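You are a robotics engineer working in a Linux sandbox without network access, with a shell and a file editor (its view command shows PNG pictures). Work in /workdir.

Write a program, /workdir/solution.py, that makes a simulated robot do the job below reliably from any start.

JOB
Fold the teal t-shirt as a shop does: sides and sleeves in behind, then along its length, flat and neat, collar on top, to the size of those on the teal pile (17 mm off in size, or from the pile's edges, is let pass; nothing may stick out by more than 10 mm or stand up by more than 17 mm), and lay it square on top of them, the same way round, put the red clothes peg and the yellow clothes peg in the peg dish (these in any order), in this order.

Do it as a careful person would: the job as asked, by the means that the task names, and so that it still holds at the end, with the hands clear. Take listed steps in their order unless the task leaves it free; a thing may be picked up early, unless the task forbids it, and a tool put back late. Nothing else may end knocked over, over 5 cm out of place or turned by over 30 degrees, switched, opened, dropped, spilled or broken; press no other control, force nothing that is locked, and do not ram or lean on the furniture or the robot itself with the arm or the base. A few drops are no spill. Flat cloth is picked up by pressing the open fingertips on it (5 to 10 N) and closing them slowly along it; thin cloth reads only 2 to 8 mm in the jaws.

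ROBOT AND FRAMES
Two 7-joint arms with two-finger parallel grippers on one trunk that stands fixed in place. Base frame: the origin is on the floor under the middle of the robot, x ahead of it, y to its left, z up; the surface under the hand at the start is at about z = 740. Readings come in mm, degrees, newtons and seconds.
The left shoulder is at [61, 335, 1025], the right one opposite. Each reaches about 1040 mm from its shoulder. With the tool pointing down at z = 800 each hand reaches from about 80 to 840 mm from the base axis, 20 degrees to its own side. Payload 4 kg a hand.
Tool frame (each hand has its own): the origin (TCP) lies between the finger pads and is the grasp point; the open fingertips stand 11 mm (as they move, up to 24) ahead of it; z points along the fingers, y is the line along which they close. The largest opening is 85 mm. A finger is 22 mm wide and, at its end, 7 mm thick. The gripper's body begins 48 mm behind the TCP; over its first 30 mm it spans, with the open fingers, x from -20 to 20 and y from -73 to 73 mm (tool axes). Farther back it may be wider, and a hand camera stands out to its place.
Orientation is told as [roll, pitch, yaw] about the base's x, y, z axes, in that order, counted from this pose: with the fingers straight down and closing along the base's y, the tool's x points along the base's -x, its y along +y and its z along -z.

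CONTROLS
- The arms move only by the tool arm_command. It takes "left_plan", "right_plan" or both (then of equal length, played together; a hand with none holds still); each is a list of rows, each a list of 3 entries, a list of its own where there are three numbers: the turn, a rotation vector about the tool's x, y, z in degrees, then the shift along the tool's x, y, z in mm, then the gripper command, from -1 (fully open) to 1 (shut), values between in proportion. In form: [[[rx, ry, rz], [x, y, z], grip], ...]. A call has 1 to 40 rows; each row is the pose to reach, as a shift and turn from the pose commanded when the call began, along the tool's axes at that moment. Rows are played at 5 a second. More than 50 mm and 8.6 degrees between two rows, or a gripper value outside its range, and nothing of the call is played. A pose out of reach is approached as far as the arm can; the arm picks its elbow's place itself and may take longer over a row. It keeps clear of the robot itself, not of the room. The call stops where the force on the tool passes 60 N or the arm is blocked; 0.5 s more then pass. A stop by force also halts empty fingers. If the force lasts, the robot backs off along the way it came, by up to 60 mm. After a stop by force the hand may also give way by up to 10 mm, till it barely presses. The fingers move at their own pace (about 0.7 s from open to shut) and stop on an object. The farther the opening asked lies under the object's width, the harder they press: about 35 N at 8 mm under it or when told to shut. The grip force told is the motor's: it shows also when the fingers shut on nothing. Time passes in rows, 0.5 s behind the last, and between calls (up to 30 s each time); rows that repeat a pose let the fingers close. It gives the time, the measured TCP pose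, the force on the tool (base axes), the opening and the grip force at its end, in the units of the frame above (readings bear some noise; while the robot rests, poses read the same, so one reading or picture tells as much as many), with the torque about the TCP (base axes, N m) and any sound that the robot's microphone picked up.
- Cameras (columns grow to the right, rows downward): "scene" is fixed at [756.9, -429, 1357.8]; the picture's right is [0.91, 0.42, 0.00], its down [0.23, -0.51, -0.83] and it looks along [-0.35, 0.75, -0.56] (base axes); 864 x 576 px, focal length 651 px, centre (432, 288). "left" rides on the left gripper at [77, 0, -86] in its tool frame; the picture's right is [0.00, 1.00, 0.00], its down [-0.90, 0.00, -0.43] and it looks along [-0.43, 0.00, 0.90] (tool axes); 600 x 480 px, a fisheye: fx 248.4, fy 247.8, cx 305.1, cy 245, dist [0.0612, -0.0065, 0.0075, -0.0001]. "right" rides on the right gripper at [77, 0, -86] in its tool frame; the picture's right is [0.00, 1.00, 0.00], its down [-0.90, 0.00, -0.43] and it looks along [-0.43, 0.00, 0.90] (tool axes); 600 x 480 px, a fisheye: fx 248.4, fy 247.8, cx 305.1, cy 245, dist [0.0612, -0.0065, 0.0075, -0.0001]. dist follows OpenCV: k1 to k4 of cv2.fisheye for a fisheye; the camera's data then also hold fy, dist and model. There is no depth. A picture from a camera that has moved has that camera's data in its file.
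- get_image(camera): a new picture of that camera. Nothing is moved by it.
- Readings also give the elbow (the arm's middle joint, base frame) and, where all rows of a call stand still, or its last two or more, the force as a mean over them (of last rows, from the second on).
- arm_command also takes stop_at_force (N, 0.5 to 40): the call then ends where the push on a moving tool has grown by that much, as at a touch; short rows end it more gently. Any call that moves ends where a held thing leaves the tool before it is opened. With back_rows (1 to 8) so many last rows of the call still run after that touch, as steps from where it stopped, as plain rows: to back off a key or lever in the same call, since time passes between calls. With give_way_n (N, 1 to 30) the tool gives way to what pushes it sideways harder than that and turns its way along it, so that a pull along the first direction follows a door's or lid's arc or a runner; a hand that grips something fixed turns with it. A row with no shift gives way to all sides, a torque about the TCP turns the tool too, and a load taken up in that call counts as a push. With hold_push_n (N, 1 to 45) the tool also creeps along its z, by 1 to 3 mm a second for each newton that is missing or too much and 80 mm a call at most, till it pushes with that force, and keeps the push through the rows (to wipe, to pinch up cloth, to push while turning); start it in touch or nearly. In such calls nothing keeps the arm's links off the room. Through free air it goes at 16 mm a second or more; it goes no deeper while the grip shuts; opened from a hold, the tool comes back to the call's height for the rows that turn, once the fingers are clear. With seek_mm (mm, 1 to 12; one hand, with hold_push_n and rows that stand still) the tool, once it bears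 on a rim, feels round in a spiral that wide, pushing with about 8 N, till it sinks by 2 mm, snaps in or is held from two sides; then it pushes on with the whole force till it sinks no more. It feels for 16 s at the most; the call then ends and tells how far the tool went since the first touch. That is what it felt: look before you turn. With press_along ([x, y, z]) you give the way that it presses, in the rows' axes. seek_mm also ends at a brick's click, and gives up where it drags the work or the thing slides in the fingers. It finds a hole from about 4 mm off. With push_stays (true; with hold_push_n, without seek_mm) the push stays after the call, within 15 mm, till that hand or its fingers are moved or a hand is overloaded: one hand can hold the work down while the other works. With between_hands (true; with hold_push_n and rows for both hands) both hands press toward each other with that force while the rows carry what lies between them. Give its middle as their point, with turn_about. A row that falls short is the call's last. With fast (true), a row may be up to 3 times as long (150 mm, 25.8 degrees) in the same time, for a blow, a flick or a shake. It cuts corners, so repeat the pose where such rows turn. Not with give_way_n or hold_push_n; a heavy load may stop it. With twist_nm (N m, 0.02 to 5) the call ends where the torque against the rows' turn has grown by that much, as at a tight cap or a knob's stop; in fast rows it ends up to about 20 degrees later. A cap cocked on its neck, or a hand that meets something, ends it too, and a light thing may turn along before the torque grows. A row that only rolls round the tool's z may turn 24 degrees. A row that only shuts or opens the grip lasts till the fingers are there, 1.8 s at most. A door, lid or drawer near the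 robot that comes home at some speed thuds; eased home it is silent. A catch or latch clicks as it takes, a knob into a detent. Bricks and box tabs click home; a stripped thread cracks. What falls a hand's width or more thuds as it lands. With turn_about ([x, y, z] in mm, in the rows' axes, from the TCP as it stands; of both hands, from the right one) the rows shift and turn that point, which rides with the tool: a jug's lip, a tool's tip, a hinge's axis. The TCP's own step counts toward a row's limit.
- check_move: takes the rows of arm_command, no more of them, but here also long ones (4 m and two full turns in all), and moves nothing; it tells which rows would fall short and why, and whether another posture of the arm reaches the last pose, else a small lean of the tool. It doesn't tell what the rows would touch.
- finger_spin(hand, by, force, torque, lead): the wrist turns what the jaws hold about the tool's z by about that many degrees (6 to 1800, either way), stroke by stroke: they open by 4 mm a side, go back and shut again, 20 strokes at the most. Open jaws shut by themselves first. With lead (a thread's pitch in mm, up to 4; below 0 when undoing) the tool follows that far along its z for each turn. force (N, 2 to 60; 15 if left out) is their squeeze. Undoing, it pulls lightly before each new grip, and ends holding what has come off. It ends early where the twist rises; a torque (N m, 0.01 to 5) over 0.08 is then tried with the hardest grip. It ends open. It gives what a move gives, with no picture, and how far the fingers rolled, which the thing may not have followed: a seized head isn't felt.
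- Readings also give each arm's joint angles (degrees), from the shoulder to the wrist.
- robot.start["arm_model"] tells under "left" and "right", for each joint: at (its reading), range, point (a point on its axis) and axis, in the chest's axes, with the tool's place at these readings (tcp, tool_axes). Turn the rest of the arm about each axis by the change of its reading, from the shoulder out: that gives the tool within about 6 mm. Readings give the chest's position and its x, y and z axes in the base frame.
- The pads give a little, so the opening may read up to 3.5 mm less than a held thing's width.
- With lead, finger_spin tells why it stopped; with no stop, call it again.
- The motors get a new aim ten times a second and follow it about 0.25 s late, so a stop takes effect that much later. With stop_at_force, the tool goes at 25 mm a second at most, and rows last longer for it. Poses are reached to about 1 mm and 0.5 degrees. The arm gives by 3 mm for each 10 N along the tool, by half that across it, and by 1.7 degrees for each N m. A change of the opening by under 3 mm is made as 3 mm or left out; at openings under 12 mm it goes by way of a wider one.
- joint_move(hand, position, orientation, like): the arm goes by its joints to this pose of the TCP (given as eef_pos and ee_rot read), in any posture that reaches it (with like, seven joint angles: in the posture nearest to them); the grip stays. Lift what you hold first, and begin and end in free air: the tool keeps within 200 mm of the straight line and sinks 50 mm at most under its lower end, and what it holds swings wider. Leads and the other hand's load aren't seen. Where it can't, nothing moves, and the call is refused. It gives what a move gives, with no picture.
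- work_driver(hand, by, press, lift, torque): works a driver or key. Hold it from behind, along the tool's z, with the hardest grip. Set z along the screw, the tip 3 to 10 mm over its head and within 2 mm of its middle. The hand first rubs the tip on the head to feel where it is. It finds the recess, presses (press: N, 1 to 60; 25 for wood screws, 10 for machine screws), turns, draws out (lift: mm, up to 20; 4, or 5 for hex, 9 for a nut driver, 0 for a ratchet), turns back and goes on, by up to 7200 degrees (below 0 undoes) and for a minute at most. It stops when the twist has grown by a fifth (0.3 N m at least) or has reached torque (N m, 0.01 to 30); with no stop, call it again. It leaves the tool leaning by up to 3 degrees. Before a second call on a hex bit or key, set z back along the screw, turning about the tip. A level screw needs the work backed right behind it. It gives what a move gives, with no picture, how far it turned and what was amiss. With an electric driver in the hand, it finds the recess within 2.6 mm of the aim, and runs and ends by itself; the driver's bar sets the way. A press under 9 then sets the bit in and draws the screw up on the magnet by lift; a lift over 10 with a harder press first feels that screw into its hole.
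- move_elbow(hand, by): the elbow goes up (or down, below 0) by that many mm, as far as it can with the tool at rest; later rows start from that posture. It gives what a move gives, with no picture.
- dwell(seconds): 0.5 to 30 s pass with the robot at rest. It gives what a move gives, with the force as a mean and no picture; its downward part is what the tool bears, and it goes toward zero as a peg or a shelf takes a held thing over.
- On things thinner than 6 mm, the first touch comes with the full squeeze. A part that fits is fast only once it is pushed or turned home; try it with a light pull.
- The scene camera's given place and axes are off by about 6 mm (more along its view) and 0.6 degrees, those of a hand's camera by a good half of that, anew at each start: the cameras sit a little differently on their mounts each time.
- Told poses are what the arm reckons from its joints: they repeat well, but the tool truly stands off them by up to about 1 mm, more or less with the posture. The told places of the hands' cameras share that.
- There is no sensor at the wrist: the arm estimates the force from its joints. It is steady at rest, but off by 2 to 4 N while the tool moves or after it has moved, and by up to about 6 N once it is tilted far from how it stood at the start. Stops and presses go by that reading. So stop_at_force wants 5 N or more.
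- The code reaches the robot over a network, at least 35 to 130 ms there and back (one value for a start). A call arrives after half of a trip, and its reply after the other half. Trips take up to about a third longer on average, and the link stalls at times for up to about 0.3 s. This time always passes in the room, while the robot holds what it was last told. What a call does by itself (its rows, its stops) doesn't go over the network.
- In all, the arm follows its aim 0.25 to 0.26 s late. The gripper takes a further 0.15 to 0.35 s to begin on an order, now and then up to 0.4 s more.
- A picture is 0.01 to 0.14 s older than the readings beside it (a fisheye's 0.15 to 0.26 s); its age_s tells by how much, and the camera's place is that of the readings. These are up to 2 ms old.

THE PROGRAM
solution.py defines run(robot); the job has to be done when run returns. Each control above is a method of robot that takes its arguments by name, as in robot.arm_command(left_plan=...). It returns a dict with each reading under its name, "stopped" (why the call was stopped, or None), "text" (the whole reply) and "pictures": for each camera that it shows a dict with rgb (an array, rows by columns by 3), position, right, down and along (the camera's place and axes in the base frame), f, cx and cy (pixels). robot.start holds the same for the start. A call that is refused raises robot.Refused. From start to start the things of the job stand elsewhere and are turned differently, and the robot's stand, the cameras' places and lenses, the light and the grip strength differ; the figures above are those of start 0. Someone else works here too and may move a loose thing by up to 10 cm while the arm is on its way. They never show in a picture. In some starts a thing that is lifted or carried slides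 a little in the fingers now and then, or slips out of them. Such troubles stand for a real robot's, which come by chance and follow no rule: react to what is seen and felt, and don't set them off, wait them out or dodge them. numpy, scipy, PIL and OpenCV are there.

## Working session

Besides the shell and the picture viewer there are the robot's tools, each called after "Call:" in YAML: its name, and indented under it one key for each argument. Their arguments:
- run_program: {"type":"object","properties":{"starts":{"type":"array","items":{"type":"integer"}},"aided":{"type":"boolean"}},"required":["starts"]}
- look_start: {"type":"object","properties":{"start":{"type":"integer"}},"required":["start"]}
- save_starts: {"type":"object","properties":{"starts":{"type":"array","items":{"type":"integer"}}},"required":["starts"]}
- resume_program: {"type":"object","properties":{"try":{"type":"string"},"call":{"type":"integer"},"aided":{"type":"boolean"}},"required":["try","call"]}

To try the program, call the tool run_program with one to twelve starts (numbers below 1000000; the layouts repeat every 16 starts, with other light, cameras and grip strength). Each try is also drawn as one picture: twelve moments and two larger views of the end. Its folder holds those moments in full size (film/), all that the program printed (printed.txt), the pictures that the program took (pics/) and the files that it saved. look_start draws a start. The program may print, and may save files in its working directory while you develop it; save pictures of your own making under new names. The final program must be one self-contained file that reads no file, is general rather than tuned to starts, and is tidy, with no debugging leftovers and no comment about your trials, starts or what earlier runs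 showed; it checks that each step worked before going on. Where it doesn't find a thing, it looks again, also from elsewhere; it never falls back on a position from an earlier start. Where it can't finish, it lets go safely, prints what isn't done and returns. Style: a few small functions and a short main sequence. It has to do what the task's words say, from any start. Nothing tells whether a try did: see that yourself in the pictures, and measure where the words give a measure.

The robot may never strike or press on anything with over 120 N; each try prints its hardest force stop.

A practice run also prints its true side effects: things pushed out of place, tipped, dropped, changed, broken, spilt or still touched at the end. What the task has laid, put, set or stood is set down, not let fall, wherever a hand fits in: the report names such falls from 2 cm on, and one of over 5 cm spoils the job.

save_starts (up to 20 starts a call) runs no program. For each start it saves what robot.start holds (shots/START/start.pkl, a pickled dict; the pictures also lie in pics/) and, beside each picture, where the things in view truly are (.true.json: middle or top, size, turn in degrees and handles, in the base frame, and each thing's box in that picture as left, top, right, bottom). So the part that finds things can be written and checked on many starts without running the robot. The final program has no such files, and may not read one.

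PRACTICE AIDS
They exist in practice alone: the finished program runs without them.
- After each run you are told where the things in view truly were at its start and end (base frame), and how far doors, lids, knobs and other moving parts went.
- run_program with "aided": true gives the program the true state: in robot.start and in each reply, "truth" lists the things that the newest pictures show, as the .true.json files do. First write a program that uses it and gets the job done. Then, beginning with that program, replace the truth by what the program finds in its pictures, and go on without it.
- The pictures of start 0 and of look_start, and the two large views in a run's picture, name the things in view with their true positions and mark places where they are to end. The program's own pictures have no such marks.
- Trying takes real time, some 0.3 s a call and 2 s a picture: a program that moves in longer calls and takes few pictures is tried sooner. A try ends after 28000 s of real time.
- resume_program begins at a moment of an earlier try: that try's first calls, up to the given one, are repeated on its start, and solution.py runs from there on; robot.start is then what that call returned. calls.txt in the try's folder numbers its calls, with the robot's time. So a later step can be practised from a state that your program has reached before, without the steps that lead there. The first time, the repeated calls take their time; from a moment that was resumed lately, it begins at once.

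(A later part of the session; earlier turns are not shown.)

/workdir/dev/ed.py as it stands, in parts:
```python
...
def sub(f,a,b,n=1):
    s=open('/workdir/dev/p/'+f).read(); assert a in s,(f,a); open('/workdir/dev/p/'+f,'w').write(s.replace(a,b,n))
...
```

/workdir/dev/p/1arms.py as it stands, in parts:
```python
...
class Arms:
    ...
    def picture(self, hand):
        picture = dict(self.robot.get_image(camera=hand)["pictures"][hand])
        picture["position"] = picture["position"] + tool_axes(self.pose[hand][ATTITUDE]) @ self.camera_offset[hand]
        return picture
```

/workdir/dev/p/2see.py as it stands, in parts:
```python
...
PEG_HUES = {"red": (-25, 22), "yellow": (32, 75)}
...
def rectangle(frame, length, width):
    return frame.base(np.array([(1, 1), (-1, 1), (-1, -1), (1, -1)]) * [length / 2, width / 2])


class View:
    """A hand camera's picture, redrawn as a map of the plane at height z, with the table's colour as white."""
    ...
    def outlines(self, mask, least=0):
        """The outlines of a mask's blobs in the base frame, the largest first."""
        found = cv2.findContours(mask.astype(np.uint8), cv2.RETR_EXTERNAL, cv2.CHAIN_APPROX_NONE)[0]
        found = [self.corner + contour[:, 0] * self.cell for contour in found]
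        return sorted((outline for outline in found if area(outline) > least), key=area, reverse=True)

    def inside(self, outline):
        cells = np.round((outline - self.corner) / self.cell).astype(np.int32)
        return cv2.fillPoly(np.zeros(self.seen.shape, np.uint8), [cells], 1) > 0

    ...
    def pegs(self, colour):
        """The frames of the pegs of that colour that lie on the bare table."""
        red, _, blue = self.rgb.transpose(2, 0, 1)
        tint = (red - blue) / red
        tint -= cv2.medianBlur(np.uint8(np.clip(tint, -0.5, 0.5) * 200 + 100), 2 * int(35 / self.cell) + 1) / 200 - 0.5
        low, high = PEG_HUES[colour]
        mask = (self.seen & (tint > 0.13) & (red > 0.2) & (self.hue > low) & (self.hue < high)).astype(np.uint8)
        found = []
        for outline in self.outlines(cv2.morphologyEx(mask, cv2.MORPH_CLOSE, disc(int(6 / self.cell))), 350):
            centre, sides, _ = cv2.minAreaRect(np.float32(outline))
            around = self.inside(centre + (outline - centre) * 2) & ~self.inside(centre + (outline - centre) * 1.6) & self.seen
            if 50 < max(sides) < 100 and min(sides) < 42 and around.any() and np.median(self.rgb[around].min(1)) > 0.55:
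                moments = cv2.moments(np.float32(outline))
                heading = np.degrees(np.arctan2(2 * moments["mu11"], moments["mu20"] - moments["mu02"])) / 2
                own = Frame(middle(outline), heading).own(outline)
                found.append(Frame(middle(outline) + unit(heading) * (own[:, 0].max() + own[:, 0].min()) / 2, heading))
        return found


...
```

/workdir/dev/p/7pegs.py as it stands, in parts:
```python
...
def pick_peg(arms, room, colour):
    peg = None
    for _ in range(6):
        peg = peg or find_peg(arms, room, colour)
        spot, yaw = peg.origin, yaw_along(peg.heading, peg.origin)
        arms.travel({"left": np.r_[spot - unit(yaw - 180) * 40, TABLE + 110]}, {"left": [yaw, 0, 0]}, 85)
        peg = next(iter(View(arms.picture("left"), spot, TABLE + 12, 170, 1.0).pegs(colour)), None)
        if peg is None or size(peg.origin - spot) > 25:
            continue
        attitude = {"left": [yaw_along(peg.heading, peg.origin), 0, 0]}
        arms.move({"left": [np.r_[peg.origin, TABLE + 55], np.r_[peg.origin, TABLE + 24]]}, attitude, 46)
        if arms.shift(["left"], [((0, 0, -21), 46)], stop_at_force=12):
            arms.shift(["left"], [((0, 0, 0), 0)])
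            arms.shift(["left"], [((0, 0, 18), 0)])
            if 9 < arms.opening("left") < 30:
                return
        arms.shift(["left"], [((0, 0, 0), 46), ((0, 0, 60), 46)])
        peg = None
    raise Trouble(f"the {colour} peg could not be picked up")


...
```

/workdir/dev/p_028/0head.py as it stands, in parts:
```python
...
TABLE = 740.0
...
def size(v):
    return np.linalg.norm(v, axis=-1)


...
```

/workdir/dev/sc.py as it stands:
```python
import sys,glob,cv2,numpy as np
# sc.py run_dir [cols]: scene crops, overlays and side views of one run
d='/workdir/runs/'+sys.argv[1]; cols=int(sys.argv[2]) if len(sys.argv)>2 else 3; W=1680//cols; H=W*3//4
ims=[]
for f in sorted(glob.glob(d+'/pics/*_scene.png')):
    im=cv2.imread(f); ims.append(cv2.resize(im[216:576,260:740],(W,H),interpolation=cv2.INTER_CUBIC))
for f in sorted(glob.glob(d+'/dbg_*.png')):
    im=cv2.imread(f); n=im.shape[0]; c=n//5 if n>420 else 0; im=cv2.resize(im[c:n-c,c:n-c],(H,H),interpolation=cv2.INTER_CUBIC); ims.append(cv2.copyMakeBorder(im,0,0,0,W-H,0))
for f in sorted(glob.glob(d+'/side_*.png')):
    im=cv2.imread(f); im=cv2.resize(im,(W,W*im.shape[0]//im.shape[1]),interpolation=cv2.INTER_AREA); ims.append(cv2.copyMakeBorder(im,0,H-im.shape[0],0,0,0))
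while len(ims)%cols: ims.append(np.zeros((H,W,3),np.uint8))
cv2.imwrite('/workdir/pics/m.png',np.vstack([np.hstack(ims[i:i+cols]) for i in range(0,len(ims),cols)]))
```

Call:
resume_program:
  try: "032_start22"
  call: 152
  aided: true

```text
start 22: the program ran to its end; ended at 514 s after 28 calls; force stops 0; side effects: none; picture: runs/034_start22/film.png
truly, at the start (base frame, mm): teal t-shirt middle [503.0, -181.0, 766.0], its own corners (two of the hem, then the upper outer ends) [[522.0, -179.0, 741.0], [467.0, -141.0, 741.0], [432.0, -118.0, 745.0], [594.0, -219.0, 741.0]], the middle of its top edge [454.0, -77.0, 741.0], 24% lying open; clothes peg middle [417.0, 79.0, 747.0], turned 40.0 degrees; dish top [623.0, 174.0, 747.0], turned -119.0 degrees; clothes peg middle [306.0, 269.0, 747.0], turned -36.0 degrees; peg dish middle [623.0, 174.0, 761.0], turned -119.0 degrees; folded teal t-shirt middle [554.0, -492.0, 792.0], turned -86.0 degrees
truly, at the end (base frame, mm): teal t-shirt middle [552.0, -481.0, 815.0], its own corners (two of the hem, then the upper outer ends) [[641.0, -443.0, 809.0], [679.0, -531.0, 809.0], [566.0, -495.0, 814.0], [555.0, -487.0, 824.0]], the middle of its top edge [657.0, -474.0, 810.0], 28% lying open; clothes peg middle [411.0, 212.0, 747.0], turned 0.0 degrees; dish top [623.0, 174.0, 747.0], turned -119.0 degrees; clothes peg middle [306.0, 269.0, 747.0], turned -36.0 degrees; folded teal t-shirt middle [548.0, -484.0, 792.0], turned -84.0 degrees
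```

```bash
cd /workdir; grep -E "^## |!!" runs/034_start22/log.txt | cut -c1-230; python dev/sc.py 034_start22 3
```

```text
## on pile True print [-4, -7] turn 0.6 a [-111, 117] edges [[-88, 91], [-88, 94], [-94, 99], [-96, 97], [-100, 95]] pile [554, -488, 4, 221, 182]
##   true {'corners': [[93, -105], [103, 77], [-106, 84], [-104, -89]], 'own_corners': [[85, 59], [101, -63], [-7, -10], [-11, 4]], 'neck': [106, -10]} top 837.0
## on pile True print [-10, 3] turn 2.5 a [-118, 114] edges [[-82, 97], [-81, 103], [-86, 105], [-85, 106], [-87, 102]] pile [554, -488, 4, 221, 182]
##   true {'corners': [[91, -90], [96, 88], [-114, 89], [-107, -84]], 'own_corners': [[77, 68], [97, -53], [-13, -2], [-17, 11]], 'neck': [101, 0]} top 838.0
## on pile False print [-10, 4] turn 6.9 a [-113, 121] edges [[-79, 98], [-84, 101], [-89, 110], [-93, 115], [-92, 117]] pile [554, -488, 4, 221, 182]
##   true {'corners': [[119, -93], [96, 102], [-106, 87], [-93, -81]], 'own_corners': [[90, 39], [122, -51], [12, -8], [1, 1]], 'neck': [104, 7]} top 838.0
## end 513.3 01:34
```

View /workdir/pics/m.png

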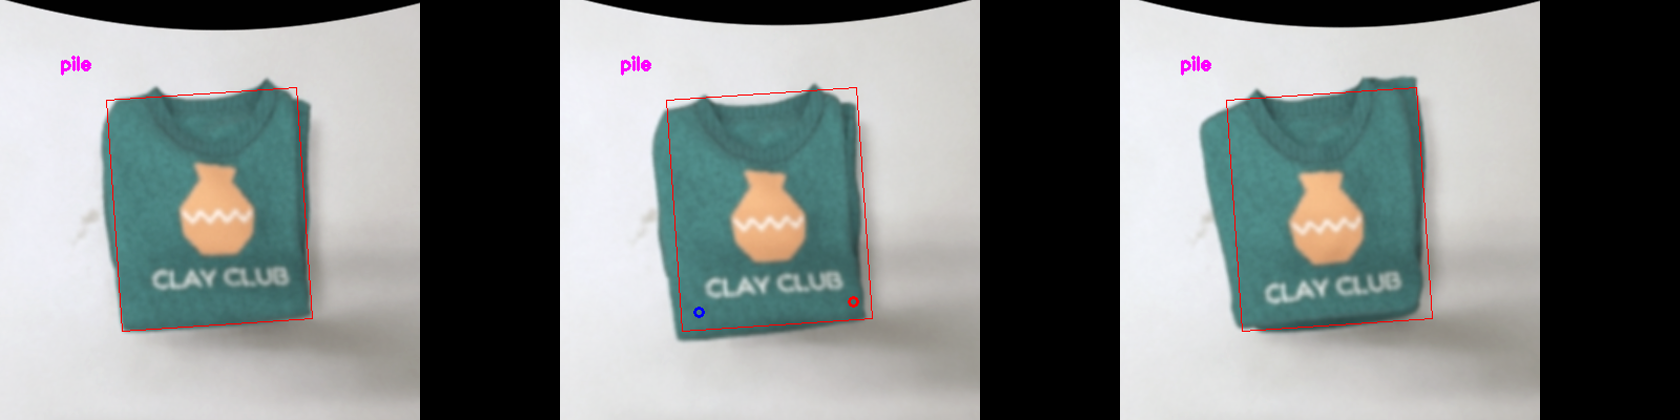

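```bash
cd /workdir; grep -n "pick_peg\|put_peg\|room near" runs/032_start20/log.txt | cut -c1-170; awk '/## put_peg_in_dish/{n++} n==1' runs/032_start20/log.txt | cut -c1-150 | head -24; ls runs/032_start20/pics | tail -22 | tr '\n' ' '
```

```text
19:## room near 242 left 446 pile [445.2, -520.3, -13.4, 221.1, 181.0, 799.0] dish [601, 233, 67] hem [750, -50, 0] cam [-7.2, 2.2, 9.9]
22:## pick_peg t=39 call 26 00:03
35:## pick_peg t=58 call 42 00:03
268:## put_peg_in_dish t=500 call 181 00:41
269:## pick_peg t=500 call 181 00:41
279:## TROUBLE in pick_peg the red peg could not be picked up
280:## TROUBLE in put_peg_in_dish the red peg could not be picked up
284:## put_peg_in_dish t=534 call 200 00:42
285:## pick_peg t=534 call 200 00:42
## put_peg_in_dish t=500 call 181 00:41
## pick_peg t=500 call 181 00:41
  503.1 R n13 [440, -480, 1020, 180, 0, 0, 60, -11] err 1.7 w 60.4 F [0, 0, 0] j [6, 18, 37, 90, -11, 76, 32] real 3
  505.9 L n7 [460, 220, 1130, 180, 0, 0, 85, -11] err 1.4 w 84.8 F [-1, 1, 1] j [15, 15, 1, 71, 0, 93, -15] real 3
  509.4 L n10 [353, 317, 850, 179, 0, 0, 85, -11] err 1.4 w 84.8 F [-1, 1, 0] j [5, 17, 3, 128, -1, 35, 0] real 3
  513.3 L n12 [536, 269, 850, 103, 0, 0, 85, -11] err 0.7 w 84.8 F [0, 1, 0] j [-1, 36, -14, 94, 11, 51, 59] real 4
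  516.6 L n12 [460, 220, 1130, 180, 0, 0, 85, -11] err 1.3 w 84.8 F [-2, 1, 1] j [15, 15, 0, 71, 0, 93, -15] real 3
  519.4 L n10 [353, 318, 850, 179, 0, 0, 85, -11] err 1.3 w 84.8 F [0, 1, 0] j [4, 17, 2, 128, -1, 35, 1] real 3
  522.9 L n14 [245, 298, 850, 268, -12, 6, 85, -11] err 1.6 w 84.8 F [0, 2, 0] j [31, 14, 23, 137, -1, 43, -95] real 3
  526.9 L n16 [344, 307, 850, 179, 0, 0, 85, -11] err 1.9 w 84.8 F [-2, 2, 0] j [6, 16, 2, 129, -1, 34, -2] real 3
  530.6 L n15 [243, 291, 850, 266, -12, 6, 85, -11] err 1.1 w 84.8 F [-1, 0, 1] j [33, 14, 23, 137, -2, 43, -95] real 3
## TROUBLE in pick_peg the red peg could not be picked up
## TROUBLE in put_peg_in_dish the red peg could not be picked up
## put_down t=531 call 198 00:41
  532.6 L n3 [243, 291, 900, 266, -12, 6, 60, -11] err 1.3 w 60.0 F [0, 0, 0] j [35, 5, 23, 131, 2, 57, -99] real 1
  533.8 R n3 [440, -480, 1070, 180, 0, 0, 60, -11] err 1.2 w 60.4 F [-1, 0, -1] j [6, 16, 37, 83, -9, 84, 31] real 1
231_left.json 231_left.png 233_left.json 233_left.png 236_left.json 236_left.png 238_left.json 238_left.png 240_left.json 240_left.png 242_left.json 242_left.png 247_left.json 247_left.png 249_left.json 249_left.png 256_left.json 256_left.png 261_left.json 261_left.png 262_left.json 262_left.png 
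```

```bash
cd /workdir; python - <<'E'
import cv2,numpy as np
ims=[cv2.imread(f'runs/032_start20/pics/{n}_left.png') for n in (229,231,233,238,240,242) ]
ims=[i if i is not None else np.zeros((480,600,3),np.uint8) for i in ims]
cv2.imwrite('pics/m.png',np.vstack([np.hstack(ims[:3]),np.hstack(ims[3:])]))
E
ls runs/032_start20/pics/*left.png | tail -16 | xargs -n1 basename | tr '\n' ' '; cat dev/t3.py | head -30
```

```text
069_left.png 071_left.png 086_left.png 227_left.png 229_left.png 231_left.png 233_left.png 236_left.png 238_left.png 240_left.png 242_left.png 247_left.png 249_left.png 256_left.png 261_left.png 262_left.png import glob,cv2,numpy as np,sys,time
exec(open('/workdir/dev/p/0head.py').read()+open('/workdir/dev/p/1arms.py').read()+open('/workdir/dev/p/2see.py').read())
found,other=[],[]
for f in sorted(glob.glob('/workdir/runs/02[5-8]*/dbg_*.png')):
    im=cv2.imread(f)
    if im.shape[0]!=440: continue
    m=(((im[...,0]==0)&(im[...,1]==255)&(im[...,2]==255))).astype(np.uint8)
    mg=((im[...,0]==255)&(im[...,1]==0)&(im[...,2]==255)); mg[:80,:100]=0
    mk=((im[...,0]==255)&(im[...,1]==0)&(im[...,2]==0))|((im[...,0]==0)&(im[...,1]==0)&(im[...,2]==255))
    if m.sum()<50: continue
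    b,g,r=im.astype(float).transpose(2,0,1)
    teal=((g>1.24*r)&(g>0.85*b)&(b>1.05*r))|(m>0)
    near=cv2.dilate(m,np.ones((9,9)))>0
    full=np.zeros_like(m); c=max(cv2.findContours(cv2.dilate(m,np.ones((13,13))),0,1)[0],key=cv2.contourArea); cv2.fillPoly(full,[c],1)
    full=cv2.erode(full,np.ones((13,13)))|m
    c=max(cv2.findContours(cv2.morphologyEx(full,cv2.MORPH_OPEN,disc(1)),0,1)[0],key=cv2.contourArea)[:,0]*2.0
    if area(c)<45000: continue
    h=find_hem(c)
    old=mg.sum()>20
    if bool(h)!=old or (h is None and area(c)>95000):
        if h: cv2.polylines(im,[np.int32(h.base([(-100,158),(0,158),(0,-158),(-100,-158)])/2)],False,(0,0,255),2)
        im=cv2.resize(im[50:390,50:390],(170,170),interpolation=cv2.INTER_AREA); cv2.putText(im,f[14:17]+f[23:-4].replace('/dbg',''),(2,165),0,0.4,(0,0,255) if h else (255,0,0),1)
        (found if h else other).append(im)
ims=found+other; print(len(found),len(other))
while len(ims)%10: ims.append(ims[0]*0)
cv2.imwrite('/workdir/pics/m.png',np.vstack([np.hstack(ims[i:i+10]) for i in range(0,len(ims),10)]))
```

View /workdir/pics/m.png

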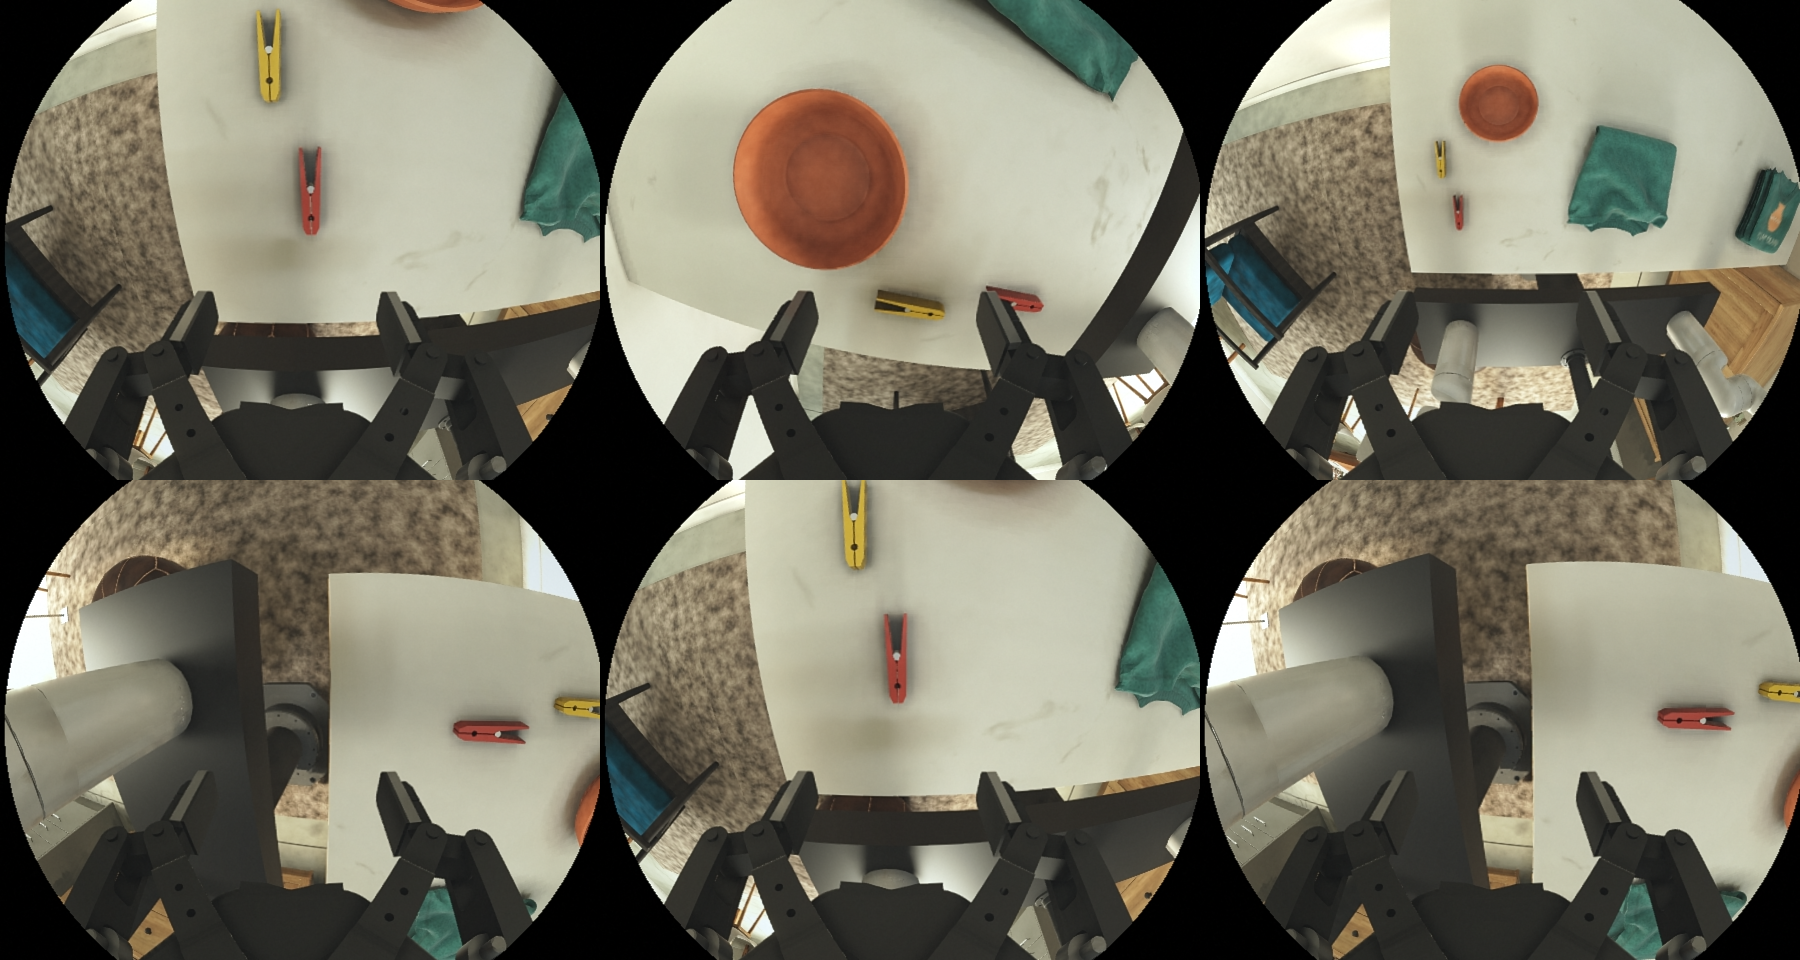

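```bash
cd /workdir; cat dev/cam.py | head -20; cat > dev/t6.py <<'E'
import glob,cv2,numpy as np,sys,json
exec(open('/workdir/dev/p/0head.py').read()+open('/workdir/dev/p/1arms.py').read()+open('/workdir/dev/p/2see.py').read())
def load(f):
    d=json.load(open(f[:-4]+'.json')); d=d.get('camera',d)
    p={k:(np.array(v) if isinstance(v,list) else v) for k,v in d.items()}
    p['rgb']=cv2.imread(f)[...,::-1].copy(); return p
if __name__=='__main__':
  rows=[];ims=[]
  for f in sorted(glob.glob('/workdir/runs/032_*/pics/*left.png')):
    p=load(f); h=p['position'][2]-740
    close=h<300
    c=p['position'][:2]+p['along'][:2]*0+np.array([0,0])
    v=View(p,c,752,170 if close else 450,1.0 if close else 2.0)
    for col in PEG_HUES:
        for fr in v.pegs(col):
            box=v.inside(rectangle(fr,60,14)); red,g,b=v.rgb[box].T
            t=(red-b)/red
            rows.append((round(float(np.percentile(t,60)),2),col,close,f[18:25]+f[-12:-9]))
            cell=np.int32((fr.origin-v.corner)/v.cell); n=int(50/v.cell)
            im=np.uint8(np.clip(np.pad(v.rgb,((n,n),(n,n),(0,0)))[cell[1]:cell[1]+2*n,cell[0]:cell[0]+2*n]*220,0,255))[...,::-1]
            ims.append(cv2.resize(im,(64,64)))
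  order=sorted(range(len(rows)),key=lambda i:rows[i][0])
  print(len(rows),[rows[i][0] for i in order[:40]])
  ims=[ims[i] for i in order]
  while len(ims)%25: ims.append(ims[0]*0)
  cv2.imwrite('/workdir/pics/m.png',np.vstack([np.hstack(ims[i:i+25]) for i in range(0,len(ims),25)]))
E
python dev/t6.py
```

```text
import numpy as np, cv2, json, pickle
def project(pic, P):
    P=np.asarray(P,float)
    d=P-np.asarray(pic['position'])
    x,y,z=d@np.asarray(pic['right']),d@np.asarray(pic['down']),d@np.asarray(pic['along'])
    if 'dist' in pic:
        r=np.hypot(x,y)+1e-9; t=np.arctan2(r,z); k=pic['dist']; t2=t*t
        s=t*(1+t2*(k[0]+t2*(k[1]+t2*(k[2]+t2*k[3]))))/r
        return np.stack([pic['cx']+pic['f']*s*x, pic['cy']+pic['fy']*s*y],-1)
    z=np.maximum(z,1e-6)
    return np.stack([pic['cx']+pic['f']*x/z, pic['cy']+pic['f']*y/z],-1)
def load(path):
    p=json.load(open(path.replace('.png','.json')))
    p['rgb']=cv2.imread(path)[...,::-1].copy()
    return p
def ortho(pic,z=740,x0=1100,x1=100,y0=800,y1=-900,res=2.0):
    # up = +x, left = +y
    xs=np.arange(x0,x1,-res); ys=np.arange(y0,y1,-res)
    X,Y=np.meshgrid(xs,ys,indexing='ij')
    uv=project(pic,np.stack([X,Y,np.full_like(X,z)],-1)).astype(np.float32)
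360 [0.01, 0.02, 0.13, 0.18, 0.2, 0.21, 0.21, 0.22, 0.25, 0.27, 0.27, 0.28, 0.29, 0.29, 0.29, 0.29, 0.3, 0.3, 0.3, 0.3, 0.3, 0.31, 0.31, 0.31, 0.32, 0.32, 0.32, 0.32, 0.33, 0.33, 0.33, 0.34, 0.34, 0.34, 0.34, 0.34, 0.34, 0.34, 0.34, 0.35]
```

View /workdir/pics/m.png

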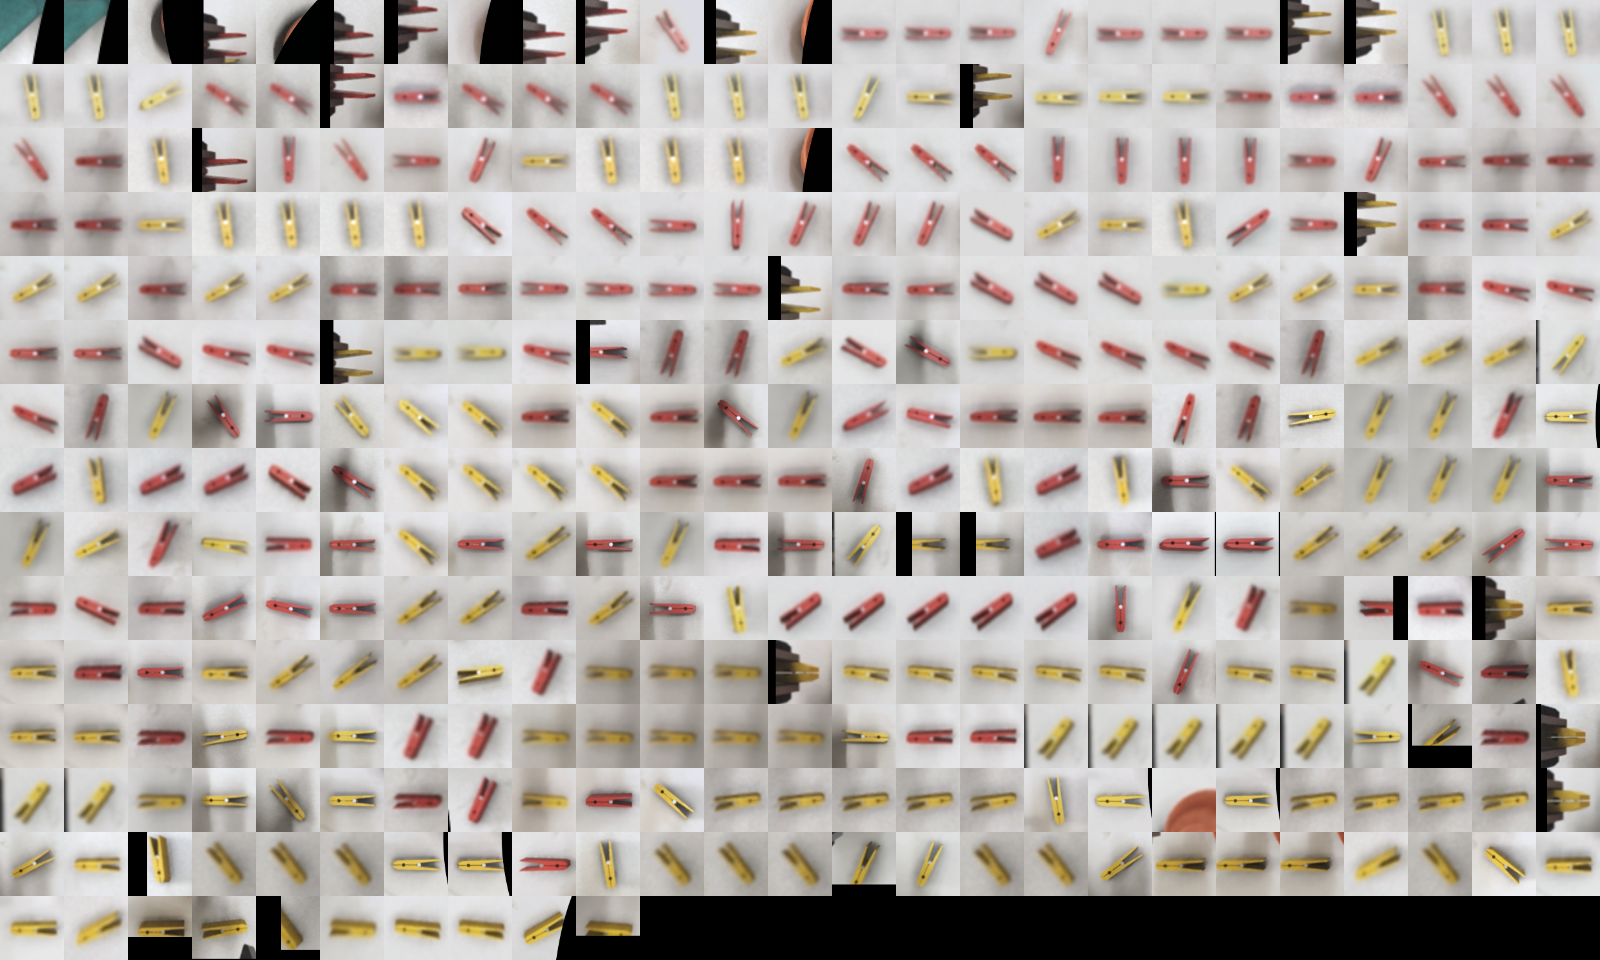

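```bash
cd /workdir; rm -rf dev/p_032; cp -r dev/p dev/p_032; python - <<'E'
exec(open('dev/ed.py').read())
sub('2see','''            around = self.inside(centre + (outline - centre) * 2) & ~self.inside(centre + (outline - centre) * 1.6) & self.seen
            if 50 < max(sides) < 100 and min(sides) < 42 and around.any() and np.median(self.rgb[around].min(1)) > 0.55:
''','''            around = self.inside(centre + (outline - centre) * 2) & ~self.inside(centre + (outline - centre) * 1.6)
            if 50 < max(sides) < 100 and 11 < min(sides) < 42 and bare[around].mean() > 0.72:
''')
sub('2see','''        found = []
        for outline in self.outlines(cv2.morphologyEx(mask, cv2.MORPH_CLOSE''','''        bare, found = self.seen & (self.rgb.min(2) > np.maximum(0.72 * self.rgb.max(2), 0.33)), []
        for outline in self.outlines(cv2.morphologyEx(mask, cv2.MORPH_CLOSE''')
sub('7pegs','''        peg = next(iter(View(arms.picture("left"), spot, TABLE + 12, 170, 1.0).pegs(colour)), None)
''','''        peg = min(View(arms.picture("left"), spot, TABLE + 12, 170, 1.0).pegs(colour), key=lambda seen: size(seen.origin - spot), default=None)
''')
E
cat dev/ed.py; python dev/t6.py
```

```text
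import re
def sub(f,a,b,n=1):
    s=open('/workdir/dev/p/'+f).read(); assert a in s,(f,a); open('/workdir/dev/p/'+f,'w').write(s.replace(a,b,n))
def func(f,name,new):
    s=open('/workdir/dev/p/'+f).read()
    m=re.search(r'^def %s\(.*?(?=^\n\n(?:def |class |# ---)|\Z)'%name,s,re.S|re.M); assert m,name
    s=s[:m.start()]+new.strip('\n')+('\n' if new.strip() else '')+s[m.end()+(0 if new.strip() else 2):]
    open('/workdir/dev/p/'+f,'w').write(s)
360 [0.01, 0.02, 0.13, 0.18, 0.2, 0.21, 0.21, 0.22, 0.25, 0.27, 0.27, 0.28, 0.29, 0.29, 0.29, 0.29, 0.3, 0.3, 0.3, 0.3, 0.3, 0.31, 0.31, 0.31, 0.32, 0.32, 0.32, 0.32, 0.33, 0.33, 0.33, 0.34, 0.34, 0.34, 0.34, 0.34, 0.34, 0.34, 0.34, 0.35]Traceback (most recent call last):
  File "<stdin>", line 2, in <module>
  File "<string>", line 3, in sub
FileNotFoundError: [Errno 2] No such file or directory: '/workdir/dev/p/2see'
```

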